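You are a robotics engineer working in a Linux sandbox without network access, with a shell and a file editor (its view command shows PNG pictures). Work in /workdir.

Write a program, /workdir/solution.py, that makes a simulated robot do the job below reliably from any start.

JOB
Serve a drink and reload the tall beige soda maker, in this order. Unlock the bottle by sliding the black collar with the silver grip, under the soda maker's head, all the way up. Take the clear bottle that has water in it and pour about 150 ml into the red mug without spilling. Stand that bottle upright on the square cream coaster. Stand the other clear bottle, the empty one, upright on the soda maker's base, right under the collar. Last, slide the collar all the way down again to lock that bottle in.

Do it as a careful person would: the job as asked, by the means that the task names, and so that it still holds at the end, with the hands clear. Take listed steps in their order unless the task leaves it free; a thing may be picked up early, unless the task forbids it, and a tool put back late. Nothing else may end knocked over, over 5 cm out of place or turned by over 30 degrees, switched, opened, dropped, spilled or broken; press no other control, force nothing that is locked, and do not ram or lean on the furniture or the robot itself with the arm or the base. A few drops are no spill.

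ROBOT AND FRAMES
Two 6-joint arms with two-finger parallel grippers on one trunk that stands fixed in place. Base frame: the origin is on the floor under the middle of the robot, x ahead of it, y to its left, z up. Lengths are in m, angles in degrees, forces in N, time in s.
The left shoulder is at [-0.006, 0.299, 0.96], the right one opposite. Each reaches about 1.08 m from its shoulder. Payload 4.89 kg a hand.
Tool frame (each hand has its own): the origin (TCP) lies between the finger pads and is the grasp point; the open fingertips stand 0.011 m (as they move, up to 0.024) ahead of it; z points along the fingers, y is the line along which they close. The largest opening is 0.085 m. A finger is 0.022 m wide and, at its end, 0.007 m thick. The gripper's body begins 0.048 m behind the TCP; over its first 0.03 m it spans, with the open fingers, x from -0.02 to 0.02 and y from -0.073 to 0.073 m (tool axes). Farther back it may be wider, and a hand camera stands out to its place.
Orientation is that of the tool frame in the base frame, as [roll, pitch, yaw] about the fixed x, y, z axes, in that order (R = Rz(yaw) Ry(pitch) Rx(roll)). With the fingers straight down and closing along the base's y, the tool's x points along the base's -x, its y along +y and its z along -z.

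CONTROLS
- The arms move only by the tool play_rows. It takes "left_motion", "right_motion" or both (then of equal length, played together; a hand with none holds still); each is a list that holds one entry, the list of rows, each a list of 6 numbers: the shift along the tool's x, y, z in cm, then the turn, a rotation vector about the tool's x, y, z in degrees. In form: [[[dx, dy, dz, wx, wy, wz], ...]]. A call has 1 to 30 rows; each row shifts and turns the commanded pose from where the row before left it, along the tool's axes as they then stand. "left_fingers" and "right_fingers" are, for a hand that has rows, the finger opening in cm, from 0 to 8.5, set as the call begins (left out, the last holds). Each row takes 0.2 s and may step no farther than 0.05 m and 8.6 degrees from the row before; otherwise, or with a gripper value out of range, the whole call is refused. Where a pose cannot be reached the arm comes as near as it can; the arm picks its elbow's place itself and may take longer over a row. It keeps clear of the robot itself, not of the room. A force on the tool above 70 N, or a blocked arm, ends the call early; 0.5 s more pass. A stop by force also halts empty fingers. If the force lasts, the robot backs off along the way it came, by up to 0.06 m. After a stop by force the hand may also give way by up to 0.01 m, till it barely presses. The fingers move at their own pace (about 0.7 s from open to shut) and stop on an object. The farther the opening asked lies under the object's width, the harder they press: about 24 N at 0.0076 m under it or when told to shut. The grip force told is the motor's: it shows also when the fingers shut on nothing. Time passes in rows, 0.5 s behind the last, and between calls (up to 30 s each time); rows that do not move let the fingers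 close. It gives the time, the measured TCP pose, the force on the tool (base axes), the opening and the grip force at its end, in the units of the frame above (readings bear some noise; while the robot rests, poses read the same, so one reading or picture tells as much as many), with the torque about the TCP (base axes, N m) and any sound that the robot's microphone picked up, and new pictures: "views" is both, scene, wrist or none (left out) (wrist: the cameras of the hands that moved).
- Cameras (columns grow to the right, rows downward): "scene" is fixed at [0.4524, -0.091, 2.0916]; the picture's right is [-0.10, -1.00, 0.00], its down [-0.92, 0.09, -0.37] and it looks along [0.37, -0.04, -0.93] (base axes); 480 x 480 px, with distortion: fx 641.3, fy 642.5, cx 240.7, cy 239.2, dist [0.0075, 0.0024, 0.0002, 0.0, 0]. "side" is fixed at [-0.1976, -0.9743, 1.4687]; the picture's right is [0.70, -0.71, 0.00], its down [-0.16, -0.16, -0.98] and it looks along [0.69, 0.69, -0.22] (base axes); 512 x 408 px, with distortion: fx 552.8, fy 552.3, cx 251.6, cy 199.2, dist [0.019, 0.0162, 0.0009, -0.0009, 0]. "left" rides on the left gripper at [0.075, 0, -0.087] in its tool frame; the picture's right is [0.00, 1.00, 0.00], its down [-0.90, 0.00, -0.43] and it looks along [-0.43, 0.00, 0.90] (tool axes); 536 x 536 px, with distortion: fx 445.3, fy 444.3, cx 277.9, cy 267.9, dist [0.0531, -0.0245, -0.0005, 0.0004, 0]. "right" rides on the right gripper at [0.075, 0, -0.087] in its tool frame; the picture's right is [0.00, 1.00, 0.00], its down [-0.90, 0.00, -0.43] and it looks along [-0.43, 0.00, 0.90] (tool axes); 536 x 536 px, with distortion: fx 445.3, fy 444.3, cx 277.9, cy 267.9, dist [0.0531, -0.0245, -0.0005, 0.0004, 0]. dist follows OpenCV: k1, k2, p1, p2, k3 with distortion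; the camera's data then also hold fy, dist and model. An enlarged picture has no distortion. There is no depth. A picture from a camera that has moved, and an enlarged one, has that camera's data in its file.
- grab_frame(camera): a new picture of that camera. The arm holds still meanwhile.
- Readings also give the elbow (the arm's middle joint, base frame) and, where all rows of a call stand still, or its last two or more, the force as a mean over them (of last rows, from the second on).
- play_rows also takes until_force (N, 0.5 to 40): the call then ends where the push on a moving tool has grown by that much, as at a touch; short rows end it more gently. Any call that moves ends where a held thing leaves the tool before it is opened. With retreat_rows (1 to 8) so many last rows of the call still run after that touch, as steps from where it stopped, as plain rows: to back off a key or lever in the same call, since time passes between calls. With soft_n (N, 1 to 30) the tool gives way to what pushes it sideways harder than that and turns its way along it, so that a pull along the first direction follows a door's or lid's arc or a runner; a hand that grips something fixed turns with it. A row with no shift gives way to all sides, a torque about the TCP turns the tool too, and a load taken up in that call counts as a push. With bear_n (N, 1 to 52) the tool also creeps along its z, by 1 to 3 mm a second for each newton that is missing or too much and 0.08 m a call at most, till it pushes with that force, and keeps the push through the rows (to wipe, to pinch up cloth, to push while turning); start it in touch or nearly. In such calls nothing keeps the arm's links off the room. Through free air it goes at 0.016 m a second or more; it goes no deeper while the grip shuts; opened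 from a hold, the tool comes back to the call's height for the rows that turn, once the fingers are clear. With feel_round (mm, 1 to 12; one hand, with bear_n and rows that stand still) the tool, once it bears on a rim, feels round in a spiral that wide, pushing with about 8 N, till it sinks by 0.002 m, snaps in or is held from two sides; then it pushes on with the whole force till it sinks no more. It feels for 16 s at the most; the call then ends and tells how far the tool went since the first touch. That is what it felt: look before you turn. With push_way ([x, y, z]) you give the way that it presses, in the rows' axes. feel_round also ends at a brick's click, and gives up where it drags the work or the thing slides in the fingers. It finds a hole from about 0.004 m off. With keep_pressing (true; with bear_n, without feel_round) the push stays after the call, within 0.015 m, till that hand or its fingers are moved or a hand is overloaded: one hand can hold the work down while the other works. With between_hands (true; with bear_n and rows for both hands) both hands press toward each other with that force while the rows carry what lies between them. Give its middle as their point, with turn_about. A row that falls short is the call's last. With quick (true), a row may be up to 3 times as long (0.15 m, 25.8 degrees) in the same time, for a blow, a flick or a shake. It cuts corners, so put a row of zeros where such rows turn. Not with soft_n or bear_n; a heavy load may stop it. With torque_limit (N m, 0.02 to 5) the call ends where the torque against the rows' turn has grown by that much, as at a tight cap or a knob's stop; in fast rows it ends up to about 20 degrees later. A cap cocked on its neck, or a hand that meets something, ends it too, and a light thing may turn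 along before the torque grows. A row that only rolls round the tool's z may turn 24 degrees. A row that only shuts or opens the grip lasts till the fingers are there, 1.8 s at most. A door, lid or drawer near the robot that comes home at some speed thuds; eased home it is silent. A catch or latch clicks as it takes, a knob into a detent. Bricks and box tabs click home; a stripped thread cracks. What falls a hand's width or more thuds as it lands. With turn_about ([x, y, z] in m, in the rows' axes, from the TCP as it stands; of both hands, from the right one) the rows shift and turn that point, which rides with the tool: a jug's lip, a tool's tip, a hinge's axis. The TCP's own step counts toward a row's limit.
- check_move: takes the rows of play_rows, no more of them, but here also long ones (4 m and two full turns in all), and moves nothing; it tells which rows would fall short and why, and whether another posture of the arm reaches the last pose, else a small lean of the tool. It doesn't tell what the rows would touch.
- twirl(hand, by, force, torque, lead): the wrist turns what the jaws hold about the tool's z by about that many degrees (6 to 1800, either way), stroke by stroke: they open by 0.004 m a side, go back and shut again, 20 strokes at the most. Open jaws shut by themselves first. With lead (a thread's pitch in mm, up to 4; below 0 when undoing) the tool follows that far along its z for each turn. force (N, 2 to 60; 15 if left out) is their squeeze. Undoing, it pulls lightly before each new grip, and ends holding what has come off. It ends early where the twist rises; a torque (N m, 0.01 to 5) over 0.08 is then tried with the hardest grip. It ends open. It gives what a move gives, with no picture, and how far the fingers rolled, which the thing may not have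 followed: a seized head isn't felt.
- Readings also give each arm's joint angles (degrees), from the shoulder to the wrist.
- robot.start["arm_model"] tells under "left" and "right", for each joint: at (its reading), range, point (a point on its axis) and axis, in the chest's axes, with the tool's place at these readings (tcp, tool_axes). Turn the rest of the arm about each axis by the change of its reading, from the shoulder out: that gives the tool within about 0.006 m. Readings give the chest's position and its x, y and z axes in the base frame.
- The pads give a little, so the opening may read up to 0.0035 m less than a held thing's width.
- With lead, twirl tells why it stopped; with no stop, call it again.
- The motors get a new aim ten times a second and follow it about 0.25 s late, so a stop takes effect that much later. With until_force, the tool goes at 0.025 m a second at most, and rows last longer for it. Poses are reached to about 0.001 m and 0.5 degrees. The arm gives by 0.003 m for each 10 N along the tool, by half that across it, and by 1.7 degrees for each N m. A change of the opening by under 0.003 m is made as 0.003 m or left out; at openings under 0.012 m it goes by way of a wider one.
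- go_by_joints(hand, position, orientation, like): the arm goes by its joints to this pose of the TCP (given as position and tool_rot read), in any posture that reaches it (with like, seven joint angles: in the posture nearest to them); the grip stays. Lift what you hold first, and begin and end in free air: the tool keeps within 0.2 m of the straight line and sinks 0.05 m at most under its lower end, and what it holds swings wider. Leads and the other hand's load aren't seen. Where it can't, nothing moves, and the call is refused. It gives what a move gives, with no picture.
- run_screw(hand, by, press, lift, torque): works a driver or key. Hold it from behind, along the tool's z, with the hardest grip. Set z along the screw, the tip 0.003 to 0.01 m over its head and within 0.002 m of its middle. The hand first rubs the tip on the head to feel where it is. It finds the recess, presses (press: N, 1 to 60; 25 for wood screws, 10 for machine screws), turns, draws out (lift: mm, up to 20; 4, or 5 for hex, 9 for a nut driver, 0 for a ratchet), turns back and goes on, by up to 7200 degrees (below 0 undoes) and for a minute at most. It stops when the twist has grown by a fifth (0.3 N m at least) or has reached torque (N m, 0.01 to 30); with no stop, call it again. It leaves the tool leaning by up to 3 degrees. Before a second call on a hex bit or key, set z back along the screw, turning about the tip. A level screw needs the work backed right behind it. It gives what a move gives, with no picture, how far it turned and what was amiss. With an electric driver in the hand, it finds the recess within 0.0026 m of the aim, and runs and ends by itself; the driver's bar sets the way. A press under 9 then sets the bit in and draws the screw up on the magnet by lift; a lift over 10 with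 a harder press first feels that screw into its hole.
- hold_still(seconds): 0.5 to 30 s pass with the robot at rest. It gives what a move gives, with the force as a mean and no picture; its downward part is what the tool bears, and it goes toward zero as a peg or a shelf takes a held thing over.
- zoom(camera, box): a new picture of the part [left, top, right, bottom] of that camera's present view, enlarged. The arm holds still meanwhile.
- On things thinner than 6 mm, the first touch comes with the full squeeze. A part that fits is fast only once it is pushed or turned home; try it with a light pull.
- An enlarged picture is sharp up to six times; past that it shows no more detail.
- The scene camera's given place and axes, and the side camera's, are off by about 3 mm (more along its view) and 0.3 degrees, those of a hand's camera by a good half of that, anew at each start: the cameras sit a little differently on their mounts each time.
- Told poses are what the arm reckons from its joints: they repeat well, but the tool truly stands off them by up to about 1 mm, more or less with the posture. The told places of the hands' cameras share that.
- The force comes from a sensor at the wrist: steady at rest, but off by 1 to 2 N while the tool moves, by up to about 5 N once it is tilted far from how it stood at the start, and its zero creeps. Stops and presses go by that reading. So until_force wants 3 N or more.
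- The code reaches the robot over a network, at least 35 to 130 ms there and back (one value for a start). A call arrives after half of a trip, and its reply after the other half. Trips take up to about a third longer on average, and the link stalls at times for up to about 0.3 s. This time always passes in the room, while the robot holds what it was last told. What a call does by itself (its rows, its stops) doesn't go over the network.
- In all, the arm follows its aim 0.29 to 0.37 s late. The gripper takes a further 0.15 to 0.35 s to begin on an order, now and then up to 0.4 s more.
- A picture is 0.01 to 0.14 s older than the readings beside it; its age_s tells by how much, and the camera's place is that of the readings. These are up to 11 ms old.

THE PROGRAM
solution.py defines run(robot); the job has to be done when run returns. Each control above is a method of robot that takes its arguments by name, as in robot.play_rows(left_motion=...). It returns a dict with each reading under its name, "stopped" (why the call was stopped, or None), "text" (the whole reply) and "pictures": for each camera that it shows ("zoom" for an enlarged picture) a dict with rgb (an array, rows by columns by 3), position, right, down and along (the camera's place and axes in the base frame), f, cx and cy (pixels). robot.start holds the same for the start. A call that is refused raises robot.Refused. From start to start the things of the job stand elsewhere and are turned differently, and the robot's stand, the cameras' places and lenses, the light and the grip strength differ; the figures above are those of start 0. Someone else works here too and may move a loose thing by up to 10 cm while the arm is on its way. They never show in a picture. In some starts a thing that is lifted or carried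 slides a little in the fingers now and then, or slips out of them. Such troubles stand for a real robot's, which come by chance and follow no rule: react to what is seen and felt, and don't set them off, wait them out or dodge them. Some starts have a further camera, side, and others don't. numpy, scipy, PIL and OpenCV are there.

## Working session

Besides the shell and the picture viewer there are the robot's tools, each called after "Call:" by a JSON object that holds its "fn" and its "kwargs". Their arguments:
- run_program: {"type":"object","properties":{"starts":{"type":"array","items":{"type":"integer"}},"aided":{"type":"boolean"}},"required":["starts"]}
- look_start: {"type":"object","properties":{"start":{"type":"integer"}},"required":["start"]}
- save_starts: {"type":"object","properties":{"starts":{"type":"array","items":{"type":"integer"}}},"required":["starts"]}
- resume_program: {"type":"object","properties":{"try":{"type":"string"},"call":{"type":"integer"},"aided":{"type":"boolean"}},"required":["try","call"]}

Start 0 reads:
t: 0.0
left_position: [0.376, 0.0955, 1.3211]
left_tool_rot: [-179.9, 0.1, -180.0]
left_contact_force: [0.0, 0.0, 0.0]
left_moment: [0.0, 0.0, 0.0]
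left_grip_width: 0.0853
left_grip_force: 0.0
left_joint angles: [28.5, -2.3, 0.0, 65.2, 63.1, 90.0, 28.5]
left_elbow: [0.0419, 0.4221, 1.3851]
right_position: [0.3623, -0.139, 1.3598]
right_tool_rot: [180.0, 0.0, 180.0]
right_contact_force: [0.0, 0.0, 0.0]
right_moment: [0.0, 0.0, 0.0]
right_grip_width: 0.0853
right_grip_force: 0.1
right_joint angles: [23.9, -4.8, 0.0, 60.9, 56.1, 90.0, 24.0]
right_elbow: [0.0251, -0.428, 1.384]
chest position: [0.0002, 0.0001, 0.9599]
chest axes: [[1.0, 0.0, 0.0], [0.0, 1.0, 0.0], [0.0, 0.0, 1.0]]
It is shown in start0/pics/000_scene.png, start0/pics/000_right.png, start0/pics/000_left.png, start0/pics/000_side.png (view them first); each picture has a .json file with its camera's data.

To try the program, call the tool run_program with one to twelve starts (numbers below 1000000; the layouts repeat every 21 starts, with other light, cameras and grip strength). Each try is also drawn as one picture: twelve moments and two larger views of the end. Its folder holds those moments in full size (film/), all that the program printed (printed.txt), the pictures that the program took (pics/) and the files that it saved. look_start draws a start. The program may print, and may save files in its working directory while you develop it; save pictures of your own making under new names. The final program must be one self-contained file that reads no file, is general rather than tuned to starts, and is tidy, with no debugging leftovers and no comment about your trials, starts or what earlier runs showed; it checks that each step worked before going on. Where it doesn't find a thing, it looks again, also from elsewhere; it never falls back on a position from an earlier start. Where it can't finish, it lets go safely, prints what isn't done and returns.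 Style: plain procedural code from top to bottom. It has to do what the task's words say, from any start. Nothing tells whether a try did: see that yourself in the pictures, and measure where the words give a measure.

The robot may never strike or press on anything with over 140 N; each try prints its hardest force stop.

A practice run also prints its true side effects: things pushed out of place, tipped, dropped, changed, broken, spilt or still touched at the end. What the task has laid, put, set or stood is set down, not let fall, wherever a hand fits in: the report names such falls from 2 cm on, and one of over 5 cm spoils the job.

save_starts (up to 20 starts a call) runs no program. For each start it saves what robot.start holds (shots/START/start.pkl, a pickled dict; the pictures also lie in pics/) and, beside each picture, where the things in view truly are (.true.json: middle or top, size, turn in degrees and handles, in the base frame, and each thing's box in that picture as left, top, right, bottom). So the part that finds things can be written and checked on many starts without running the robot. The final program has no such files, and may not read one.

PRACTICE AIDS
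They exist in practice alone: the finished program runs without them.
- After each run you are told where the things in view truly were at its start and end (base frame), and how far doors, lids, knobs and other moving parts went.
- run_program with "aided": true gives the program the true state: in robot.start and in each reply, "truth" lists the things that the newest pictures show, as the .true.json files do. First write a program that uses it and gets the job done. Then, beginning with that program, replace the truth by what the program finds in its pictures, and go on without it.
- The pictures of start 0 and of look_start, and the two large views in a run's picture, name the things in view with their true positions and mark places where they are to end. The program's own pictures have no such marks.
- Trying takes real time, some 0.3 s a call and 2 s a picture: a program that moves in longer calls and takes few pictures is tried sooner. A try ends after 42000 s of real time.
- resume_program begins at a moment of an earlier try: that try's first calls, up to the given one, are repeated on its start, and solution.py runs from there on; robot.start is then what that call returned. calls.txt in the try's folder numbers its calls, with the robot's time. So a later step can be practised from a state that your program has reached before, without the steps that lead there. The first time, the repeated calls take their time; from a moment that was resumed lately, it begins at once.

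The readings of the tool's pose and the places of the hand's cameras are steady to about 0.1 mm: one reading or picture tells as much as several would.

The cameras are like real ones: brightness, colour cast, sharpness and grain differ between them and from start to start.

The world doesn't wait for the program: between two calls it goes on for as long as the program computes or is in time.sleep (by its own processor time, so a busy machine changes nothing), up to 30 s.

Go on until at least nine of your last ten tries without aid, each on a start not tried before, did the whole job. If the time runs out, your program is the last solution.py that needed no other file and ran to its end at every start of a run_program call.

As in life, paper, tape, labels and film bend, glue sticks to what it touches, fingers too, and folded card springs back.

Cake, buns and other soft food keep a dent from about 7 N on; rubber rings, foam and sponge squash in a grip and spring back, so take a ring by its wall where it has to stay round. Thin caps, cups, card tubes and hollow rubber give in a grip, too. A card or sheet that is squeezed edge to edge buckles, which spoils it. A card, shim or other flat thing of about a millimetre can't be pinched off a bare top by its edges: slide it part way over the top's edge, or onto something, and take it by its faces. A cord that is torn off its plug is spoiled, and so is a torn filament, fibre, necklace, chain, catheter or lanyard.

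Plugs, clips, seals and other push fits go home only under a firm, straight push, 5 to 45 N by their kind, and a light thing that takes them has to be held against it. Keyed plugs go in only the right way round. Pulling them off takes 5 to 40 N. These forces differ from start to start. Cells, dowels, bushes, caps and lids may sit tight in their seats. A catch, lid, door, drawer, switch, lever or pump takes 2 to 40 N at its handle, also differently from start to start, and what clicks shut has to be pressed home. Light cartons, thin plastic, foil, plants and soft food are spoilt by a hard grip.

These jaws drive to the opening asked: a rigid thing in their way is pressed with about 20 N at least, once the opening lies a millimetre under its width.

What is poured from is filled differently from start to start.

```bash
cd /workdir; ls -laR . | head -50; cat start0/pics/*.json; nproc; free -g; python3 -V; pip list 2>/dev/null
```

```text
.:
total 16
drwxr-xr-x  4 agent agent 4096 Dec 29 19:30 .
drwxr-xr-x 22 root  root  4096 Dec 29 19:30 ..
drwxr-xr-x  2 agent agent 4096 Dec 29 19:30 pics
drwxr-xr-x  3 agent agent 4096 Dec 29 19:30 start0

./pics:
total 8
drwxr-xr-x 2 agent agent 4096 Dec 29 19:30 .
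drwxr-xr-x 4 agent agent 4096 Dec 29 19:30 ..

./start0:
total 12
drwxr-xr-x 3 agent agent 4096 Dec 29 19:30 .
drwxr-xr-x 4 agent agent 4096 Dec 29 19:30 ..
drwxr-xr-x 2 agent agent 4096 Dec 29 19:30 pics

./start0/pics:
total 1300
drwxr-xr-x 2 agent agent   4096 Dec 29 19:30 .
drwxr-xr-x 3 agent agent   4096 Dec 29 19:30 ..
-rw-r--r-- 1 agent agent    273 Jan  1  1970 000_left.json
-rw-r--r-- 1 agent agent 400741 Jan  1  1970 000_left.png
-rw-r--r-- 1 agent agent    274 Jan  1  1970 000_right.json
-rw-r--r-- 1 agent agent 316978 Jan  1  1970 000_right.png
-rw-r--r-- 1 agent agent    273 Jan  1  1970 000_scene.json
-rw-r--r-- 1 agent agent 295195 Jan  1  1970 000_scene.png
-rw-r--r-- 1 agent agent    276 Jan  1  1970 000_side.json
-rw-r--r-- 1 agent agent 284467 Jan  1  1970 000_side.png
{"position": [0.3017, 0.0973, 1.4087], "right": [0.0018, 1.0, -0.0011], "down": [0.9014, -0.0011, 0.433], "along": [0.433, -0.0018, -0.9014], "f": 445.3, "cx": 277.9, "cy": 267.9, "fy": 444.3, "dist": [0.0531, -0.0245, -0.0005, 0.0004, 0], "model": "radial", "age_s": 0.04}{"position": [0.2866, -0.1388, 1.4477], "right": [0.0013, 1.0, -0.0], "down": [0.9024, -0.0012, 0.4309], "along": [0.4309, -0.0005, -0.9024], "f": 445.3, "cx": 277.9, "cy": 267.9, "fy": 444.3, "dist": [0.0531, -0.0245, -0.0005, 0.0004, 0], "model": "radial", "age_s": 0.049}{"position": [0.4524, -0.091, 2.0916], "right": [-0.0973, -0.9953, 0.0], "down": [-0.9244, 0.0904, -0.3706], "along": [0.3688, -0.0361, -0.9288], "f": 641.3, "cx": 240.7, "cy": 239.2, "fy": 642.5, "dist": [0.0075, 0.0024, 0.0002, 0.0, 0], "model": "radial", "age_s": 0.047}{"position": [-0.1976, -0.9743, 1.4687], "right": [0.7033, -0.7109, 0.0], "down": [-0.1576, -0.156, -0.9751], "along": [0.6932, 0.6858, -0.2217], "f": 552.8, "cx": 251.6, "cy": 199.2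, "fy": 552.3, "dist": [0.019, 0.0162, 0.0009, -0.0009, 0], "model": "radial", "age_s": 0.039}2
               total        used        free      shared  buff/cache   available
Mem:               3           0           3           0           0           3
Swap:              0           0           0
Python 3.13.15
```

View /workdir/start0/pics/000_scene.png

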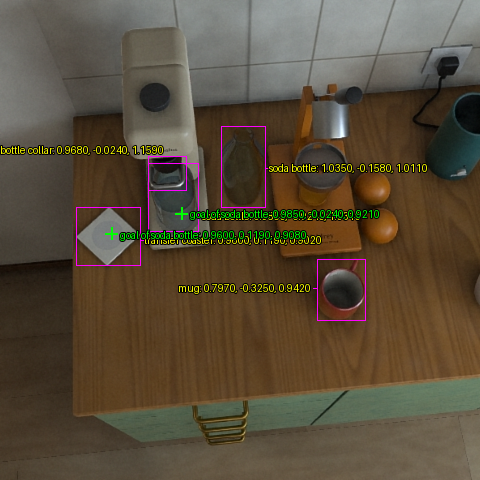

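View /workdir/start0/pics/000_side.png

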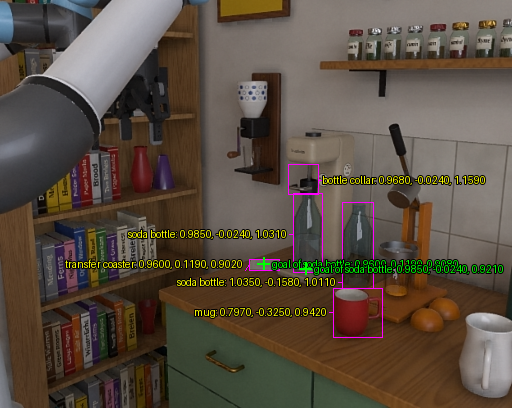

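View /workdir/start0/pics/000_left.png

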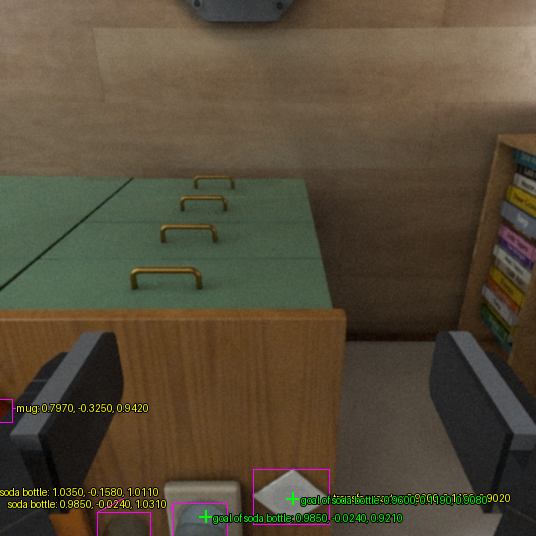

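View /workdir/start0/pics/000_right.png

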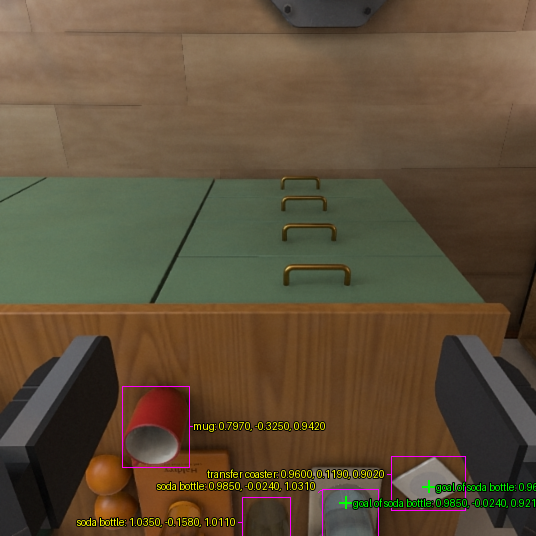

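Call:
{"fn": "save_starts", "kwargs": {"starts": [0,1,2,3,4,5,6,7,8,9,10,11,12,13,14,15,16,17,18,19]}}

```text
shots/0: start.pkl, pics/000_scene.true.json, pics/000_right.true.json, pics/000_left.true.json, pics/000_side.true.json
shots/1: start.pkl, pics/000_scene.true.json, pics/000_right.true.json, pics/000_left.true.json, pics/000_side.true.json
shots/2: start.pkl, pics/000_scene.true.json, pics/000_right.true.json, pics/000_left.true.json, pics/000_side.true.json
shots/3: start.pkl, pics/000_scene.true.json, pics/000_right.true.json, pics/000_left.true.json, pics/000_side.true.json
shots/4: start.pkl, pics/000_scene.true.json, pics/000_right.true.json, pics/000_left.true.json, pics/000_side.true.json
shots/5: start.pkl, pics/000_scene.true.json, pics/000_right.true.json, pics/000_left.true.json, pics/000_side.true.json
shots/6: start.pkl, pics/000_scene.true.json, pics/000_right.true.json, pics/000_left.true.json, pics/000_side.true.json
shots/7: start.pkl, pics/000_scene.true.json, pics/000_right.true.json, pics/000_left.true.json, pics/000_side.true.json
shots/8: start.pkl, pics/000_scene.true.json, pics/000_right.true.json, pics/000_left.true.json, pics/000_side.true.json
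shots/9: start.pkl, pics/000_scene.true.json, pics/000_right.true.json, pics/000_left.true.json, pics/000_side.true.json
shots/10: start.pkl, pics/000_scene.true.json, pics/000_right.true.json, pics/000_left.true.json, pics/000_side.true.json
shots/11: start.pkl, pics/000_scene.true.json, pics/000_right.true.json, pics/000_left.true.json, pics/000_side.true.json
shots/12: start.pkl, pics/000_scene.true.json, pics/000_right.true.json, pics/000_left.true.json, pics/000_side.true.json
shots/13: start.pkl, pics/000_scene.true.json, pics/000_right.true.json, pics/000_left.true.json, pics/000_side.true.json
shots/14: start.pkl, pics/000_scene.true.json, pics/000_right.true.json, pics/000_left.true.json, pics/000_side.true.json
shots/15: start.pkl, pics/000_scene.true.json, pics/000_right.true.json, pics/000_left.true.json, pics/000_side.true.json
shots/16: start.pkl, pics/000_scene.true.json, pics/000_right.true.json, pics/000_left.true.json, pics/000_side.true.json
shots/17: start.pkl, pics/000_scene.true.json, pics/000_right.true.json, pics/000_left.true.json, pics/000_side.true.json
shots/18: start.pkl, pics/000_scene.true.json, pics/000_right.true.json, pics/000_left.true.json, pics/000_side.true.json
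shots/19: start.pkl, pics/000_scene.true.json, pics/000_right.true.json, pics/000_left.true.json, pics/000_side.true.json
```

Call:
{"fn": "save_starts", "kwargs": {"starts": [20,21,22,23,24,25,26,27,28,29,30,31,32,33,34,35,36,37,38,39]}}

```text
shots/20: start.pkl, pics/000_scene.true.json, pics/000_right.true.json, pics/000_left.true.json, pics/000_side.true.json
shots/21: start.pkl, pics/000_scene.true.json, pics/000_right.true.json, pics/000_left.true.json, pics/000_side.true.json
shots/22: start.pkl, pics/000_scene.true.json, pics/000_right.true.json, pics/000_left.true.json, pics/000_side.true.json
shots/23: start.pkl, pics/000_scene.true.json, pics/000_right.true.json, pics/000_left.true.json, pics/000_side.true.json
shots/24: start.pkl, pics/000_scene.true.json, pics/000_right.true.json, pics/000_left.true.json, pics/000_side.true.json
shots/25: start.pkl, pics/000_scene.true.json, pics/000_right.true.json, pics/000_left.true.json, pics/000_side.true.json
shots/26: start.pkl, pics/000_scene.true.json, pics/000_right.true.json, pics/000_left.true.json, pics/000_side.true.json
shots/27: start.pkl, pics/000_scene.true.json, pics/000_right.true.json, pics/000_left.true.json, pics/000_side.true.json
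shots/28: start.pkl, pics/000_scene.true.json, pics/000_right.true.json, pics/000_left.true.json, pics/000_side.true.json
shots/29: start.pkl, pics/000_scene.true.json, pics/000_right.true.json, pics/000_left.true.json, pics/000_side.true.json
shots/30: start.pkl, pics/000_scene.true.json, pics/000_right.true.json, pics/000_left.true.json, pics/000_side.true.json
shots/31: start.pkl, pics/000_scene.true.json, pics/000_right.true.json, pics/000_left.true.json, pics/000_side.true.json
shots/32: start.pkl, pics/000_scene.true.json, pics/000_right.true.json, pics/000_left.true.json, pics/000_side.true.json
shots/33: start.pkl, pics/000_scene.true.json, pics/000_right.true.json, pics/000_left.true.json, pics/000_side.true.json
shots/34: start.pkl, pics/000_scene.true.json, pics/000_right.true.json, pics/000_left.true.json, pics/000_side.true.json
shots/35: start.pkl, pics/000_scene.true.json, pics/000_right.true.json, pics/000_left.true.json, pics/000_side.true.json
shots/36: start.pkl, pics/000_scene.true.json, pics/000_right.true.json, pics/000_left.true.json, pics/000_side.true.json
shots/37: start.pkl, pics/000_scene.true.json, pics/000_right.true.json, pics/000_left.true.json
shots/38: start.pkl, pics/000_scene.true.json, pics/000_right.true.json, pics/000_left.true.json, pics/000_side.true.json
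shots/39: start.pkl, pics/000_scene.true.json, pics/000_right.true.json, pics/000_left.true.json, pics/000_side.true.json
```

```bash
cd /workdir; ls shots/0 shots/0/pics; cat shots/0/pics/000_scene.true.json; echo; cat shots/0/pics/000_side.true.json; python3 -c "
import pickle,pprint
d=pickle.load(open('shots/0/start.pkl','rb'))
for k,v in d.items():
    if k=='pictures':
        for c,p in v.items(): print(c,{a:(b if a!='rgb' else b.shape) for a,b in p.items()})
    else: print(k,':',v)
import cv2, scipy, numpy; print(cv2.__version__, scipy.__version__, numpy.__version__)
"
```

```text
shots/0:
pics
start.pkl

shots/0/pics:
000_left.json
000_left.png
000_left.true.json
000_right.json
000_right.png
000_right.true.json
000_scene.json
000_scene.png
000_scene.true.json
000_side.json
000_side.png
000_side.true.json
{"time_s": 0.0, "things": [{"name": "bottle collar", "centre": [0.968, -0.024, 1.159], "handles": [[0.927, -0.024, 1.164]], "moves": "slides", "axis": [0.0, 0.0, -1.0], "now": 0.046, "shut_open": [0.0, 0.046], "box": [148, 156, 186, 190]}, {"name": "soda bottle", "centre": [0.985, -0.024, 1.031], "size": [0.08, 0.076, 0.223], "yaw": 0.0, "tilt": 0, "foot_top_z": [0.92, 1.143], "box": [148, 163, 198, 231]}, {"name": "mug", "centre": [0.797, -0.325, 0.942], "size": [0.116, 0.076, 0.085], "yaw": -32.0, "tilt": 0, "foot_top_z": [0.9, 0.985], "box": [317, 259, 365, 320]}, {"name": "transfer coaster", "centre": [0.96, 0.119, 0.902], "size": [0.09, 0.09, 0.005], "yaw": 42.0, "tilt": 0, "foot_top_z": [0.9, 0.905], "box": [76, 207, 140, 265]}, {"name": "soda bottle", "centre": [1.035, -0.158, 1.011], "size": [0.08, 0.076, 0.223], "yaw": -170.0, "tilt": 0, "foot_top_z": [0.9, 1.123], "box": [221, 126, 265, 207]}, {"name": "soda maker seat", "top": [0.985, -0.024, 0.921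], "size": [0.084, 0.084], "yaw": -90.0}]}
{"time_s": 0.0, "things": [{"name": "bottle collar", "centre": [0.968, -0.024, 1.159], "handles": [[0.927, -0.024, 1.164]], "moves": "slides", "axis": [0.0, 0.0, -1.0], "now": 0.046, "shut_open": [0.0, 0.046], "box": [288, 164, 318, 194]}, {"name": "soda bottle", "centre": [0.985, -0.024, 1.031], "size": [0.08, 0.076, 0.223], "yaw": 0.0, "tilt": 0, "foot_top_z": [0.92, 1.143], "box": [293, 193, 322, 272]}, {"name": "mug", "centre": [0.797, -0.325, 0.942], "size": [0.116, 0.076, 0.085], "yaw": -32.0, "tilt": 0, "foot_top_z": [0.9, 0.985], "box": [333, 288, 382, 337]}, {"name": "transfer coaster", "centre": [0.96, 0.119, 0.902], "size": [0.09, 0.09, 0.005], "yaw": 42.0, "tilt": 0, "foot_top_z": [0.9, 0.905], "box": [249, 259, 279, 270]}, {"name": "soda bottle", "centre": [1.035, -0.158, 1.011], "size": [0.08, 0.076, 0.223], "yaw": -170.0, "tilt": 0, "foot_top_z": [0.9, 1.123], "box": [342, 202, 373, 288]}, {"name": "soda maker seat", "top": [0.985, -0.024, 0.921], "size": [0.084, 0.084], "yaw": -90.0}]}stopped : None
text : t: 0.0
left_position: [0.376, 0.0955, 1.3211]
left_tool_rot: [-179.9, 0.1, -180.0]
left_contact_force: [0.0, 0.0, 0.0]
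left_moment: [0.0, 0.0, 0.0]
left_grip_width: 0.0853
left_grip_force: 0.0
left_joint angles: [28.5, -2.3, 0.0, 65.2, 63.1, 90.0, 28.5]
left_elbow: [0.0419, 0.4221, 1.3851]
right_position: [0.3623, -0.139, 1.3598]
right_tool_rot: [180.0, 0.0, 180.0]
right_contact_force: [0.0, 0.0, 0.0]
right_moment: [0.0, 0.0, 0.0]
right_grip_width: 0.0853
right_grip_force: 0.1
right_joint angles: [23.9, -4.8, 0.0, 60.9, 56.1, 90.0, 24.0]
right_elbow: [0.0251, -0.428, 1.384]
chest position: [0.0002, 0.0001, 0.9599]
chest axes: [[1.0, 0.0, 0.0], [0.0, 1.0, 0.0], [0.0, 0.0, 1.0]]
t : 0.0
left_position : [0.376, 0.0955, 1.3211]
left_tool_rot : [-179.9, 0.1, -180.0]
left_contact_force : [0.0, 0.0, 0.0]
left_moment : [0.0, 0.0, 0.0]
left_grip_width : 0.0853
left_grip_force : 0.0
left_joint angles : [28.5, -2.3, 0.0, 65.2, 63.1, 90.0, 28.5]
left_elbow : [0.0419, 0.4221, 1.3851]
right_position : [0.3623, -0.139, 1.3598]
right_tool_rot : [180.0, 0.0, 180.0]
right_contact_force : [0.0, 0.0, 0.0]
right_moment : [0.0, 0.0, 0.0]
right_grip_width : 0.0853
right_grip_force : 0.1
right_joint angles : [23.9, -4.8, 0.0, 60.9, 56.1, 90.0, 24.0]
right_elbow : [0.0251, -0.428, 1.384]
chest position : [0.0002, 0.0001, 0.9599]
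chest axes : [[1.0, 0.0, 0.0], [0.0, 1.0, 0.0], [0.0, 0.0, 1.0]]
scene {'position': array([ 0.4524, -0.091 ,  2.0916]), 'right': array([-0.0973, -0.9953,  0.    ]), 'down': array([-0.9244,  0.0904, -0.3706]), 'along': array([ 0.3688, -0.0361, -0.9288]), 'f': 641.3, 'cx': 240.7, 'cy': 239.2, 'fy': 642.5, 'dist': array([0.0075, 0.0024, 0.0002, 0.    , 0.    ]), 'model': 'radial', 'age_s': 0.047, 'rgb': (480, 480, 3)}
right {'position': array([ 0.2866, -0.1388,  1.4477]), 'right': array([ 0.0013,  1.    , -0.    ]), 'down': array([ 0.9024, -0.0012,  0.4309]), 'along': array([ 4.309e-01, -5.000e-04, -9.024e-01]), 'f': 445.3, 'cx': 277.9, 'cy': 267.9, 'fy': 444.3, 'dist': array([ 0.0531, -0.0245, -0.0005,  0.0004,  0.    ]), 'model': 'radial', 'age_s': 0.049, 'rgb': (536, 536, 3)}
left {'position': array([0.3017, 0.0973, 1.4087]), 'right': array([ 0.0018,  1.    , -0.0011]), 'down': array([ 0.9014, -0.0011,  0.433 ]), 'along': array([ 0.433 , -0.0018, -0.9014]), 'f': 445.3, 'cx': 277.9, 'cy': 267.9, 'fy': 444.3, 'dist': array([ 0.0531, -0.0245, -0.0005,  0.0004,  0.    ]), 'model': 'radial', 'age_s': 0.04, 'rgb': (536, 536, 3)}
side {'position': array([-0.1976, -0.9743,  1.4687]), 'right': array([ 0.7033, -0.7109,  0.    ]), 'down': array([-0.1576, -0.156 , -0.9751]), 'along': array([ 0.6932,  0.6858, -0.2217]), 'f': 552.8, 'cx': 251.6, 'cy': 199.2, 'fy': 552.3, 'dist': array([ 0.019 ,  0.0162,  0.0009, -0.0009,  0.    ]), 'model': 'radial', 'age_s': 0.039, 'rgb': (408, 512, 3)}
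arm_model : {'left': {'at': [28.54, -2.31, 0.0, 65.24, 63.08, 89.99, 28.51], 'range': [[-170.0, 170.0], [-95.0, 112.0], [0.0, 0.0], [2.0, 164.0], [-66.0, 273.0], [-170.0, 170.0], [-175.0, 175.0]], 'point': [[0.06, 0.42, 0.0], [-0.0059, 0.2988, 0.0], [-0.0059, 0.2988, 0.0], [0.0416, 0.422, 0.4247], [0.3483, 0.2553, 0.6031], [0.2876, 0.1437, 0.6031], [0.3757, 0.0958, 0.5033]], 'axis': [[0.0, 0.0, -1.0], [0.4777, 0.8785, 0.0], [0.0, 0.0, 0.0], [0.4777, 0.8785, 0.0], [-0.4777, -0.8785, 0.0], [0.8785, -0.4777, 0.0027], [-0.0023, 0.0014, 1.0]], 'slides': [False, False, False, False, False, False, False], 'tcp': [0.376, 0.0956, 0.3613], 'tool_axes': [[-1.0, 0.0006, -0.0023], [0.0006, 1.0, -0.0014], [0.0023, -0.0014, -1.0]]}, 'right': {'at': [23.95, -4.77, 0.0, 60.93, 56.15, 90.0, 23.96], 'range': [[-170.0, 170.0], [-95.0, 112.0], [0.0, 0.0], [2.0, 164.0], [-66.0, 273.0], [-170.0, 170.0], [-175.0, 175.0]], 'point': [[0.06, -0.42, 0.0], [0.004, -0.2939, 0.0], [0.004, -0.2939, 0.0], [0.0249, -0.4279, 0.4235], [0.3225, -0.2958, 0.6418], [0.2709, -0.1797, 0.6418], [0.3623, -0.1391, 0.5418]], 'axis': [[0.0, 0.0, 1.0], [-0.4059, 0.9139, 0.0], [0.0, 0.0, 0.0], [-0.4059, 0.9139, 0.0], [0.4059, -0.9139, 0.0], [-0.9139, -0.4059, 0.0004], [-0.0004, -0.0001, -1.0]], 'slides': [False, False, False, False, False, False, False], 'tcp': [0.3622, -0.1391, 0.3997], 'tool_axes': [[-1.0, 0.0001, 0.0004], [0.0001, 1.0, -0.0001], [-0.0004, -0.0001, -1.0]]}}
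4.12.0 1.16.1 2.3.5
```

```bash
cd /workdir; mkdir -p dev; cat > dev/summ.py <<'E'
import pickle,json,glob,numpy as np
for s in range(40):
    d=pickle.load(open(f'shots/{s}/start.pkl','rb'))
    th={}
    for f in glob.glob(f'shots/{s}/pics/*.true.json'):
        for t in json.load(open(f))['things']:
            k=t['name']
            if k=='soda bottle': k='B%.3f'%t['foot_top_z'][0]
            th[k]=t
    print('---',s,list(d['pictures']), 'chest',d['chest position'],'scene',d['pictures']['scene']['position'],d['pictures']['scene']['rgb'].shape,d['pictures']['scene']['f'],d['pictures']['left']['rgb'].shape,d['pictures']['left']['f'])
    if s<23:
      for k in sorted(th):
        t=dict(th[k]); t.pop('box',None); t.pop('name'); t.pop('moves',None); t.pop('tilt',None)
        print('   ',k,*[f'{a[:3]}={b}' for a,b in t.items()])
E
python3 dev/summ.py
```

```text
--- 0 ['scene', 'right', 'left', 'side'] chest [0.0002, 0.0001, 0.9599] scene [ 0.4524 -0.091   2.0916] (480, 480, 3) 641.3 (536, 536, 3) 445.3
    B0.900 cen=[1.035, -0.158, 1.011] siz=[0.08, 0.076, 0.223] yaw=-170.0 foo=[0.9, 1.123]
    B0.920 cen=[0.985, -0.024, 1.031] siz=[0.08, 0.076, 0.223] yaw=0.0 foo=[0.92, 1.143]
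    bottle collar cen=[0.968, -0.024, 1.159] han=[[0.927, -0.024, 1.164]] axi=[0.0, 0.0, -1.0] now=0.046 shu=[0.0, 0.046]
    mug cen=[0.797, -0.325, 0.942] siz=[0.116, 0.076, 0.085] yaw=-32.0 foo=[0.9, 0.985]
    soda maker seat top=[0.985, -0.024, 0.921] siz=[0.084, 0.084] yaw=-90.0
    transfer coaster cen=[0.96, 0.119, 0.902] siz=[0.09, 0.09, 0.005] yaw=42.0 foo=[0.9, 0.905]
--- 1 ['scene', 'right', 'left', 'side'] chest [0.0, 0.0, 0.9601] scene [ 0.7637 -0.2281  2.1072] (480, 480, 3) 467.5 (536, 536, 3) 445.3
    B0.900 cen=[0.796, -0.081, 1.011] siz=[0.08, 0.076, 0.223] yaw=-129.0 foo=[0.9, 1.123]
    B0.920 cen=[0.925, 0.07, 1.031] siz=[0.08, 0.076, 0.223] yaw=0.0 foo=[0.92, 1.143]
    bottle collar cen=[0.908, 0.07, 1.159] han=[[0.867, 0.07, 1.164]] axi=[0.0, 0.0, -1.0] now=0.046 shu=[0.0, 0.046]
    mug cen=[0.717, -0.392, 0.942] siz=[0.116, 0.076, 0.085] yaw=-91.0 foo=[0.9, 0.985]
    soda maker seat top=[0.925, 0.07, 0.921] siz=[0.084, 0.084] yaw=-90.0
    transfer coaster cen=[0.704, 0.066, 0.902] siz=[0.09, 0.09, 0.005] yaw=-62.0 foo=[0.9, 0.905]
--- 2 ['scene', 'right', 'left', 'side'] chest [-0.0001, 0.0, 0.9599] scene [0.3526 0.0456 1.9559] (480, 480, 3) 553.9 (536, 536, 3) 445.3
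    B0.900 cen=[0.974, -0.117, 1.011] siz=[0.08, 0.076, 0.223] yaw=-66.0 foo=[0.9, 1.123]
    B0.920 cen=[0.935, 0.02, 1.031] siz=[0.08, 0.076, 0.223] yaw=0.0 foo=[0.92, 1.143]
    bottle collar cen=[0.918, 0.02, 1.159] han=[[0.877, 0.02, 1.164]] axi=[0.0, 0.0, -1.0] now=0.046 shu=[0.0, 0.046]
    mug cen=[0.704, -0.091, 0.942] siz=[0.116, 0.076, 0.085] yaw=-67.0 foo=[0.9, 0.985]
    soda maker seat top=[0.935, 0.02, 0.921] siz=[0.084, 0.084] yaw=-90.0
    transfer coaster cen=[0.751, 0.087, 0.902] siz=[0.09, 0.09, 0.005] yaw=156.0 foo=[0.9, 0.905]
--- 3 ['scene', 'right', 'left', 'side'] chest [0.0001, 0.0001, 0.9601] scene [0.5239 0.0987 2.082 ] (480, 480, 3) 547.2 (536, 536, 3) 445.3
    B0.900 cen=[0.896, -0.035, 1.011] siz=[0.08, 0.076, 0.223] yaw=-92.0 foo=[0.9, 1.123]
    B0.920 cen=[1.035, 0.07, 1.031] siz=[0.08, 0.076, 0.223] yaw=0.0 foo=[0.92, 1.143]
    bottle collar cen=[1.018, 0.07, 1.159] han=[[0.977, 0.07, 1.164]] axi=[0.0, 0.0, -1.0] now=0.046 shu=[0.0, 0.046]
    mug cen=[0.802, -0.242, 0.942] siz=[0.116, 0.076, 0.085] yaw=99.0 foo=[0.9, 0.985]
    soda maker seat top=[1.035, 0.07, 0.921] siz=[0.084, 0.084] yaw=-90.0
    transfer coaster cen=[0.723, 0.13, 0.902] siz=[0.09, 0.09, 0.005] yaw=57.0 foo=[0.9, 0.905]
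--- 4 ['scene', 'right', 'left', 'side'] chest [0.0001, 0.0, 0.9601] scene [ 0.4161 -0.2725  2.0222] (480, 480, 3) 474.2 (536, 536, 3) 445.3
    B0.900 cen=[1.026, -0.031, 1.011] siz=[0.08, 0.076, 0.223] yaw=169.0 foo=[0.9, 1.123]
    B0.920 cen=[0.985, 0.091, 1.031] siz=[0.08, 0.076, 0.223] yaw=0.0 foo=[0.92, 1.143]
    bottle collar cen=[0.968, 0.091, 1.159] han=[[0.927, 0.091, 1.164]] axi=[0.0, 0.0, -1.0] now=0.046 shu=[0.0, 0.046]
    mug cen=[0.765, -0.267, 0.942] siz=[0.116, 0.076, 0.085] yaw=-16.0 foo=[0.9, 0.985]
    soda maker seat top=[0.985, 0.091, 0.921] siz=[0.084, 0.084] yaw=-90.0
    transfer coaster cen=[0.807, 0.102, 0.902] siz=[0.09, 0.09, 0.005] yaw=-160.0 foo=[0.9, 0.905]
--- 5 ['scene', 'right', 'left', 'side'] chest [-0.0002, 0.0001, 0.9599] scene [0.4486 0.147  2.0323] (480, 480, 3) 504.0 (536, 536, 3) 445.3
    B0.900 cen=[0.897, -0.073, 1.011] siz=[0.08, 0.076, 0.223] yaw=-115.0 foo=[0.9, 1.123]
    B0.920 cen=[0.941, 0.07, 1.031] siz=[0.08, 0.076, 0.223] yaw=0.0 foo=[0.92, 1.143]
    bottle collar cen=[0.924, 0.07, 1.159] han=[[0.883, 0.07, 1.164]] axi=[0.0, 0.0, -1.0] now=0.046 shu=[0.0, 0.046]
    mug cen=[0.762, -0.303, 0.942] siz=[0.116, 0.076, 0.085] yaw=67.0 foo=[0.9, 0.985]
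    soda maker seat top=[0.941, 0.07, 0.921] siz=[0.084, 0.084] yaw=-90.0
    transfer coaster cen=[0.665, 0.128, 0.902] siz=[0.09, 0.09, 0.005] yaw=-3.0 foo=[0.9, 0.905]
--- 6 ['scene', 'right', 'left', 'side'] chest [0.0, -0.0001, 0.9601] scene [ 0.796 -0.08   2.061] (480, 480, 3) 516.4 (536, 536, 3) 445.3
    B0.900 cen=[0.93, -0.114, 1.011] siz=[0.08, 0.076, 0.223] yaw=86.0 foo=[0.9, 1.123]
    B0.920 cen=[0.985, 0.097, 1.031] siz=[0.08, 0.076, 0.223] yaw=0.0 foo=[0.92, 1.143]
    bottle collar cen=[0.968, 0.097, 1.159] han=[[0.927, 0.097, 1.164]] axi=[0.0, 0.0, -1.0] now=0.046 shu=[0.0, 0.046]
    mug cen=[0.764, -0.028, 0.942] siz=[0.116, 0.076, 0.085] yaw=-150.0 foo=[0.9, 0.985]
    soda maker seat top=[0.985, 0.097, 0.921] siz=[0.084, 0.084] yaw=-90.0
    transfer coaster cen=[0.703, 0.142, 0.902] siz=[0.09, 0.09, 0.005] yaw=111.0 foo=[0.9, 0.905]
--- 7 ['scene', 'right', 'left', 'side'] chest [0.0, -0.0001, 0.9599] scene [0.5886 0.0913 2.0551] (480, 480, 3) 413.5 (536, 536, 3) 445.3
    B0.900 cen=[0.859, -0.062, 1.011] siz=[0.08, 0.076, 0.223] yaw=90.0 foo=[0.9, 1.123]
    B0.920 cen=[0.985, 0.012, 1.031] siz=[0.08, 0.076, 0.223] yaw=0.0 foo=[0.92, 1.143]
    bottle collar cen=[0.968, 0.012, 1.159] han=[[0.927, 0.012, 1.164]] axi=[0.0, 0.0, -1.0] now=0.046 shu=[0.0, 0.046]
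    mug cen=[0.684, -0.072, 0.942] siz=[0.116, 0.076, 0.085] yaw=146.0 foo=[0.9, 0.985]
    soda maker seat top=[0.985, 0.012, 0.921] siz=[0.084, 0.084] yaw=-90.0
    transfer coaster cen=[0.785, 0.093, 0.902] siz=[0.09, 0.09, 0.005] yaw=89.0 foo=[0.9, 0.905]
--- 8 ['scene', 'right', 'left', 'side'] chest [-0.0003, 0.0, 0.96] scene [0.463  0.0618 2.0365] (480, 480, 3) 515.7 (536, 536, 3) 445.3
    B0.900 cen=[0.902, -0.147, 1.011] siz=[0.08, 0.076, 0.223] yaw=27.0 foo=[0.9, 1.123]
    B0.920 cen=[0.943, 0.02, 1.031] siz=[0.08, 0.076, 0.223] yaw=0.0 foo=[0.92, 1.143]
    bottle collar cen=[0.926, 0.02, 1.159] han=[[0.885, 0.02, 1.164]] axi=[0.0, 0.0, -1.0] now=0.046 shu=[0.0, 0.046]
    mug cen=[0.736, -0.314, 0.942] siz=[0.116, 0.076, 0.085] yaw=35.0 foo=[0.9, 0.985]
    soda maker seat top=[0.943, 0.02, 0.921] siz=[0.084, 0.084] yaw=-90.0
    transfer coaster cen=[0.74, 0.072, 0.902] siz=[0.09, 0.09, 0.005] yaw=-119.0 foo=[0.9, 0.905]
--- 9 ['scene', 'right', 'left', 'side'] chest [0.0001, -0.0002, 0.9601] scene [ 0.3829 -0.008   2.0059] (480, 480, 3) 572.2 (536, 536, 3) 445.3
    B0.900 cen=[0.862, -0.127, 1.011] siz=[0.08, 0.076, 0.223] yaw=90.0 foo=[0.9, 1.123]
    B0.920 cen=[0.985, -0.029, 1.031] siz=[0.08, 0.076, 0.223] yaw=0.0 foo=[0.92, 1.143]
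    bottle collar cen=[0.968, -0.029, 1.159] han=[[0.927, -0.029, 1.164]] axi=[0.0, 0.0, -1.0] now=0.046 shu=[0.0, 0.046]
    mug cen=[0.74, -0.17, 0.942] siz=[0.116, 0.076, 0.085] yaw=-81.0 foo=[0.9, 0.985]
    soda maker seat top=[0.985, -0.029, 0.921] siz=[0.084, 0.084] yaw=-90.0
    transfer coaster cen=[0.782, 0.121, 0.902] siz=[0.09, 0.09, 0.005] yaw=-84.0 foo=[0.9, 0.905]
--- 10 ['scene', 'right', 'left', 'side'] chest [0.0001, -0.0, 0.9599] scene [ 0.3981 -0.1321  2.03  ] (480, 480, 3) 627.6 (536, 536, 3) 445.3
    B0.900 cen=[1.028, -0.046, 1.011] siz=[0.08, 0.076, 0.223] yaw=-2.0 foo=[0.9, 1.123]
    B0.920 cen=[0.985, 0.074, 1.031] siz=[0.08, 0.076, 0.223] yaw=0.0 foo=[0.92, 1.143]
    bottle collar cen=[0.968, 0.074, 1.159] han=[[0.927, 0.074, 1.164]] axi=[0.0, 0.0, -1.0] now=0.046 shu=[0.0, 0.046]
    mug cen=[0.787, -0.359, 0.942] siz=[0.116, 0.076, 0.085] yaw=-91.0 foo=[0.9, 0.985]
    soda maker seat top=[0.985, 0.074, 0.921] siz=[0.084, 0.084] yaw=-90.0
    transfer coaster cen=[0.759, 0.175, 0.902] siz=[0.09, 0.09, 0.005] yaw=115.0 foo=[0.9, 0.905]
--- 11 ['scene', 'right', 'left', 'side'] chest [-0.0, 0.0001, 0.9599] scene [ 0.9079 -0.0848  2.0425] (480, 480, 3) 404.5 (536, 536, 3) 445.3
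    B0.900 cen=[1.027, -0.018, 1.011] siz=[0.08, 0.076, 0.223] yaw=-20.0 foo=[0.9, 1.123]
    B0.920 cen=[0.985, 0.15, 1.031] siz=[0.08, 0.076, 0.223] yaw=0.0 foo=[0.92, 1.143]
    bottle collar cen=[0.968, 0.15, 1.159] han=[[0.927, 0.15, 1.164]] axi=[0.0, 0.0, -1.0] now=0.046 shu=[0.0, 0.046]
    mug cen=[0.833, -0.064, 0.942] siz=[0.116, 0.076, 0.085] yaw=-3.0 foo=[0.9, 0.985]
    soda maker seat top=[0.985, 0.15, 0.921] siz=[0.084, 0.084] yaw=-90.0
    transfer coaster cen=[0.705, 0.104, 0.902] siz=[0.09, 0.09, 0.005] yaw=-161.0 foo=[0.9, 0.905]
--- 12 ['scene', 'right', 'left', 'side'] chest [0.0, 0.0001, 0.9598] scene [0.5961 0.1078 2.0561] (480, 480, 3) 421.5 (536, 536, 3) 445.3
    B0.900 cen=[0.855, -0.056, 1.011] siz=[0.08, 0.076, 0.223] yaw=78.0 foo=[0.9, 1.123]
    B0.920 cen=[0.988, 0.02, 1.031] siz=[0.08, 0.076, 0.223] yaw=0.0 foo=[0.92, 1.143]
    bottle collar cen=[0.971, 0.02, 1.159] han=[[0.93, 0.02, 1.164]] axi=[0.0, 0.0, -1.0] now=0.046 shu=[0.0, 0.046]
    mug cen=[0.79, -0.261, 0.942] siz=[0.116, 0.076, 0.085] yaw=-153.0 foo=[0.9, 0.985]
    soda maker seat top=[0.988, 0.02, 0.921] siz=[0.084, 0.084] yaw=-90.0
    transfer coaster cen=[0.717, 0.144, 0.902] siz=[0.09, 0.09, 0.005] yaw=-169.0 foo=[0.9, 0.905]
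--- 13 ['scene', 'right', 'left', 'side'] chest [0.0001, 0.0001, 0.96] scene [ 0.3794 -0.1054  2.0651] (480, 480, 3) 587.5 (536, 536, 3) 445.3
    B0.900 cen=[0.906, -0.107, 1.011] siz=[0.08, 0.076, 0.223] yaw=71.0 foo=[0.9, 1.123]
    B0.920 cen=[0.985, 0.105, 1.031] siz=[0.08, 0.076, 0.223] yaw=0.0 foo=[0.92, 1.143]
    bottle collar cen=[0.968, 0.105, 1.159] han=[[0.927, 0.105, 1.164]] axi=[0.0, 0.0, -1.0] now=0.046 shu=[0.0, 0.046]
    mug cen=[0.757, -0.296, 0.942] siz=[0.116, 0.076, 0.085] yaw=-66.0 foo=[0.9, 0.985]
    soda maker seat top=[0.985, 0.105, 0.921] siz=[0.084, 0.084] yaw=-90.0
    transfer coaster cen=[0.816, 0.142, 0.902] siz=[0.09, 0.09, 0.005] yaw=52.0 foo=[0.9, 0.905]
--- 14 ['scene', 'right', 'left', 'side'] chest [0.0001, 0.0, 0.9598] scene [0.5057 0.2155 2.0613] (480, 480, 3) 456.3 (536, 536, 3) 445.3
    B0.900 cen=[0.849, 0.057, 1.011] siz=[0.08, 0.076, 0.223] yaw=-38.0 foo=[0.9, 1.123]
    B0.920 cen=[0.985, 0.159, 1.031] siz=[0.08, 0.076, 0.223] yaw=0.0 foo=[0.92, 1.143]
    bottle collar cen=[0.968, 0.159, 1.159] han=[[0.927, 0.159, 1.164]] axi=[0.0, 0.0, -1.0] now=0.046 shu=[0.0, 0.046]
    mug cen=[0.676, -0.178, 0.942] siz=[0.116, 0.076, 0.085] yaw=156.0 foo=[0.9, 0.985]
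    soda maker seat top=[0.985, 0.159, 0.921] siz=[0.084, 0.084] yaw=-90.0
    transfer coaster cen=[0.702, 0.072, 0.902] siz=[0.09, 0.09, 0.005] yaw=136.0 foo=[0.9, 0.905]
--- 15 ['scene', 'right', 'left', 'side'] chest [0.0, 0.0002, 0.96] scene [0.5602 0.3522 2.0363] (480, 480, 3) 445.9 (536, 536, 3) 445.3
    B0.900 cen=[0.922, -0.03, 1.011] siz=[0.08, 0.076, 0.223] yaw=106.0 foo=[0.9, 1.123]
    B0.920 cen=[0.985, 0.151, 1.031] siz=[0.08, 0.076, 0.223] yaw=0.0 foo=[0.92, 1.143]
    bottle collar cen=[0.968, 0.151, 1.159] han=[[0.927, 0.151, 1.164]] axi=[0.0, 0.0, -1.0] now=0.046 shu=[0.0, 0.046]
    mug cen=[0.699, 0.017, 0.942] siz=[0.116, 0.076, 0.085] yaw=-172.0 foo=[0.9, 0.985]
    soda maker seat top=[0.985, 0.151, 0.921] siz=[0.084, 0.084] yaw=-90.0
    transfer coaster cen=[0.705, 0.153, 0.902] siz=[0.09, 0.09, 0.005] yaw=-122.0 foo=[0.9, 0.905]
--- 16 ['scene', 'right', 'left', 'side'] chest [-0.0, -0.0, 0.9599] scene [0.4748 0.0125 2.039 ] (480, 480, 3) 641.3 (536, 536, 3) 445.3
    B0.900 cen=[0.94, -0.136, 1.011] siz=[0.08, 0.076, 0.223] yaw=-55.0 foo=[0.9, 1.123]
    B0.920 cen=[0.942, 0.02, 1.031] siz=[0.08, 0.076, 0.223] yaw=0.0 foo=[0.92, 1.143]
    bottle collar cen=[0.925, 0.02, 1.159] han=[[0.884, 0.02, 1.164]] axi=[0.0, 0.0, -1.0] now=0.046 shu=[0.0, 0.046]
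    mug cen=[0.689, -0.223, 0.942] siz=[0.116, 0.076, 0.085] yaw=-69.0 foo=[0.9, 0.985]
    soda maker seat top=[0.942, 0.02, 0.921] siz=[0.084, 0.084] yaw=-90.0
    transfer coaster cen=[0.749, -0.078, 0.902] siz=[0.09, 0.09, 0.005] yaw=16.0 foo=[0.9, 0.905]
--- 17 ['scene', 'right', 'left', 'side'] chest [-0.0002, -0.0, 0.96] scene [ 0.4562 -0.1033  2.043 ] (480, 480, 3) 641.3 (536, 536, 3) 445.3
    B0.900 cen=[0.823, -0.064, 1.011] siz=[0.08, 0.076, 0.223] yaw=-76.0 foo=[0.9, 1.123]
    B0.920 cen=[0.929, 0.07, 1.031] siz=[0.08, 0.076, 0.223] yaw=0.0 foo=[0.92, 1.143]
    bottle collar cen=[0.912, 0.07, 1.159] han=[[0.871, 0.07, 1.164]] axi=[0.0, 0.0, -1.0] now=0.046 shu=[0.0, 0.046]
    mug cen=[0.789, -0.201, 0.942] siz=[0.116, 0.076, 0.085] yaw=-106.0 foo=[0.9, 0.985]
    soda maker seat top=[0.929, 0.07, 0.921] siz=[0.084, 0.084] yaw=-90.0
    transfer coaster cen=[0.774, 0.087, 0.902] siz=[0.09, 0.09, 0.005] yaw=-142.0 foo=[0.9, 0.905]
--- 18 ['scene', 'right', 'left', 'side'] chest [0.0001, 0.0001, 0.9601] scene [ 0.5144 -0.2697  2.0239] (480, 480, 3) 442.9 (536, 536, 3) 445.3
    B0.900 cen=[0.964, -0.1, 1.011] siz=[0.08, 0.076, 0.223] yaw=-174.0 foo=[0.9, 1.123]
    B0.920 cen=[0.918, 0.07, 1.031] siz=[0.08, 0.076, 0.223] yaw=0.0 foo=[0.92, 1.143]
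    bottle collar cen=[0.901, 0.07, 1.159] han=[[0.86, 0.07, 1.164]] axi=[0.0, 0.0, -1.0] now=0.046 shu=[0.0, 0.046]
    mug cen=[0.679, -0.258, 0.942] siz=[0.116, 0.076, 0.085] yaw=7.0 foo=[0.9, 0.985]
    soda maker seat top=[0.918, 0.07, 0.921] siz=[0.084, 0.084] yaw=-90.0
    transfer coaster cen=[0.806, -0.082, 0.902] siz=[0.09, 0.09, 0.005] yaw=-123.0 foo=[0.9, 0.905]
--- 19 ['scene', 'right', 'left', 'side'] chest [0.0, 0.0001, 0.9599] scene [ 0.4273 -0.0307  2.0445] (480, 480, 3) 641.3 (536, 536, 3) 445.3
    B0.900 cen=[0.985, -0.118, 1.011] siz=[0.08, 0.076, 0.223] yaw=0.0 foo=[0.9, 1.123]
    B0.920 cen=[0.985, 0.007, 1.031] siz=[0.08, 0.076, 0.223] yaw=0.0 foo=[0.92, 1.143]
    bottle collar cen=[0.968, 0.007, 1.159] han=[[0.927, 0.007, 1.164]] axi=[0.0, 0.0, -1.0] now=0.046 shu=[0.0, 0.046]
    mug cen=[0.789, -0.284, 0.942] siz=[0.116, 0.076, 0.085] yaw=154.0 foo=[0.9, 0.985]
    soda maker seat top=[0.985, 0.007, 0.921] siz=[0.084, 0.084] yaw=-90.0
    transfer coaster cen=[0.841, 0.069, 0.902] siz=[0.09, 0.09, 0.005] yaw=4.0 foo=[0.9, 0.905]
--- 20 ['scene', 'right', 'left', 'side'] chest [0.0, -0.0, 0.9599] scene [ 0.8051 -0.2184  2.0993] (480, 480, 3) 484.7 (536, 536, 3) 445.3
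    B0.900 cen=[0.865, -0.11, 1.011] siz=[0.08, 0.076, 0.223] yaw=-19.0 foo=[0.9, 1.123]
    B0.920 cen=[0.93, 0.02, 1.031] siz=[0.08, 0.076, 0.223] yaw=0.0 foo=[0.92, 1.143]
    bottle collar cen=[0.913, 0.02, 1.159] han=[[0.872, 0.02, 1.164]] axi=[0.0, 0.0, -1.0] now=0.046 shu=[0.0, 0.046]
    mug cen=[0.761, -0.442, 0.942] siz=[0.116, 0.076, 0.085] yaw=-40.0 foo=[0.9, 0.985]
    soda maker seat top=[0.93, 0.02, 0.921] siz=[0.084, 0.084] yaw=-90.0
    transfer coaster cen=[0.68, -0.089, 0.902] siz=[0.09, 0.09, 0.005] yaw=-71.0 foo=[0.9, 0.905]
--- 21 ['scene', 'right', 'left', 'side'] chest [-0.0, -0.0001, 0.96] scene [0.5583 0.0651 2.1146] (480, 480, 3) 433.1 (536, 536, 3) 445.3
    B0.900 cen=[1.035, -0.158, 1.011] siz=[0.08, 0.076, 0.223] yaw=-170.0 foo=[0.9, 1.123]
    B0.920 cen=[0.985, -0.024, 1.031] siz=[0.08, 0.076, 0.223] yaw=0.0 foo=[0.92, 1.143]
    bottle collar cen=[0.968, -0.024, 1.159] han=[[0.927, -0.024, 1.164]] axi=[0.0, 0.0, -1.0] now=0.046 shu=[0.0, 0.046]
    mug cen=[0.797, -0.325, 0.942] siz=[0.116, 0.076, 0.085] yaw=-32.0 foo=[0.9, 0.985]
    soda maker seat top=[0.985, -0.024, 0.921] siz=[0.084, 0.084] yaw=-90.0
    transfer coaster cen=[0.96, 0.119, 0.902] siz=[0.09, 0.09, 0.005] yaw=42.0 foo=[0.9, 0.905]
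--- 22 ['scene', 'right', 'left', 'side'] chest [0.0, -0.0001, 0.9602] scene [ 0.4066 -0.0747  2.0717] (480, 480, 3) 530.3 (536, 536, 3) 445.3
    B0.900 cen=[0.796, -0.081, 1.011] siz=[0.08, 0.076, 0.223] yaw=-129.0 foo=[0.9, 1.123]
    B0.920 cen=[0.925, 0.07, 1.031] siz=[0.08, 0.076, 0.223] yaw=0.0 foo=[0.92, 1.143]
    bottle collar cen=[0.908, 0.07, 1.159] han=[[0.867, 0.07, 1.164]] axi=[0.0, 0.0, -1.0] now=0.046 shu=[0.0, 0.046]
    mug cen=[0.717, -0.392, 0.942] siz=[0.116, 0.076, 0.085] yaw=-91.0 foo=[0.9, 0.985]
    soda maker seat top=[0.925, 0.07, 0.921] siz=[0.084, 0.084] yaw=-90.0
    transfer coaster cen=[0.704, 0.066, 0.902] siz=[0.09, 0.09, 0.005] yaw=-62.0 foo=[0.9, 0.905]
--- 23 ['scene', 'right', 'left', 'side'] chest [-0.0, 0.0001, 0.96] scene [ 0.5011 -0.1008  2.0173] (480, 480, 3) 519.2 (536, 536, 3) 445.3
--- 24 ['scene', 'right', 'left', 'side'] chest [0.0002, 0.0001, 0.96] scene [ 0.5442 -0.1863  2.0766] (480, 480, 3) 500.2 (536, 536, 3) 445.3
--- 25 ['scene', 'right', 'left', 'side'] chest [-0.0001, -0.0001, 0.9601] scene [0.4502 0.1268 2.0252] (480, 480, 3) 498.8 (536, 536, 3) 445.3
--- 26 ['scene', 'right', 'left', 'side'] chest [0.0, -0.0, 0.9599] scene [0.3326 0.0313 2.0146] (480, 480, 3) 550.0 (536, 536, 3) 445.3
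--- 27 ['scene', 'right', 'left', 'side'] chest [-0.0, -0.0001, 0.9601] scene [ 0.5797 -0.0465  2.0653] (480, 480, 3) 444.7 (536, 536, 3) 445.3
--- 28 ['scene', 'right', 'left', 'side'] chest [0.0, 0.0001, 0.9599] scene [0.7788 0.033  2.0548] (480, 480, 3) 532.3 (536, 536, 3) 445.3
--- 29 ['scene', 'right', 'left', 'side'] chest [-0.0, 0.0003, 0.96] scene [ 0.4089 -0.3335  2.0199] (480, 480, 3) 485.1 (536, 536, 3) 445.3
--- 30 ['scene', 'right', 'left', 'side'] chest [0.0, 0.0001, 0.9602] scene [0.499  0.1175 2.0241] (480, 480, 3) 641.3 (536, 536, 3) 445.3
--- 31 ['scene', 'right', 'left', 'side'] chest [0.0001, -0.0, 0.96] scene [0.4829 0.2027 2.0175] (480, 480, 3) 456.1 (536, 536, 3) 445.3
--- 32 ['scene', 'right', 'left', 'side'] chest [-0.0, -0.0002, 0.9599] scene [0.5902 0.016  2.0609] (480, 480, 3) 380.1 (536, 536, 3) 445.3
--- 33 ['scene', 'right', 'left', 'side'] chest [-0.0001, -0.0, 0.9601] scene [0.4551 0.1813 2.0081] (480, 480, 3) 614.9 (536, 536, 3) 445.3
--- 34 ['scene', 'right', 'left', 'side'] chest [-0.0, 0.0001, 0.96] scene [ 0.8561 -0.1671  2.101 ] (480, 480, 3) 467.2 (536, 536, 3) 445.3
--- 35 ['scene', 'right', 'left', 'side'] chest [0.0001, -0.0, 0.9599] scene [ 0.4805 -0.2885  2.0503] (480, 480, 3) 459.3 (536, 536, 3) 445.3
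--- 36 ['scene', 'right', 'left', 'side'] chest [0.0, 0.0, 0.9602] scene [0.4685 0.175  2.0634] (480, 480, 3) 641.3 (536, 536, 3) 445.3
--- 37 ['scene', 'right', 'left'] chest [0.0001, 0.0, 0.9601] scene [ 0.6848 -0.7717  1.747 ] (480, 480, 3) 467.9 (536, 536, 3) 445.3
--- 38 ['scene', 'right', 'left', 'side'] chest [0.0002, 0.0, 0.9601] scene [ 0.3633 -0.0258  2.0199] (480, 480, 3) 641.3 (536, 536, 3) 445.3
--- 39 ['scene', 'right', 'left', 'side'] chest [0.0002, 0.0001, 0.9599] scene [ 0.4378 -0.0082  2.0499] (480, 480, 3) 572.4 (536, 536, 3) 445.3
```

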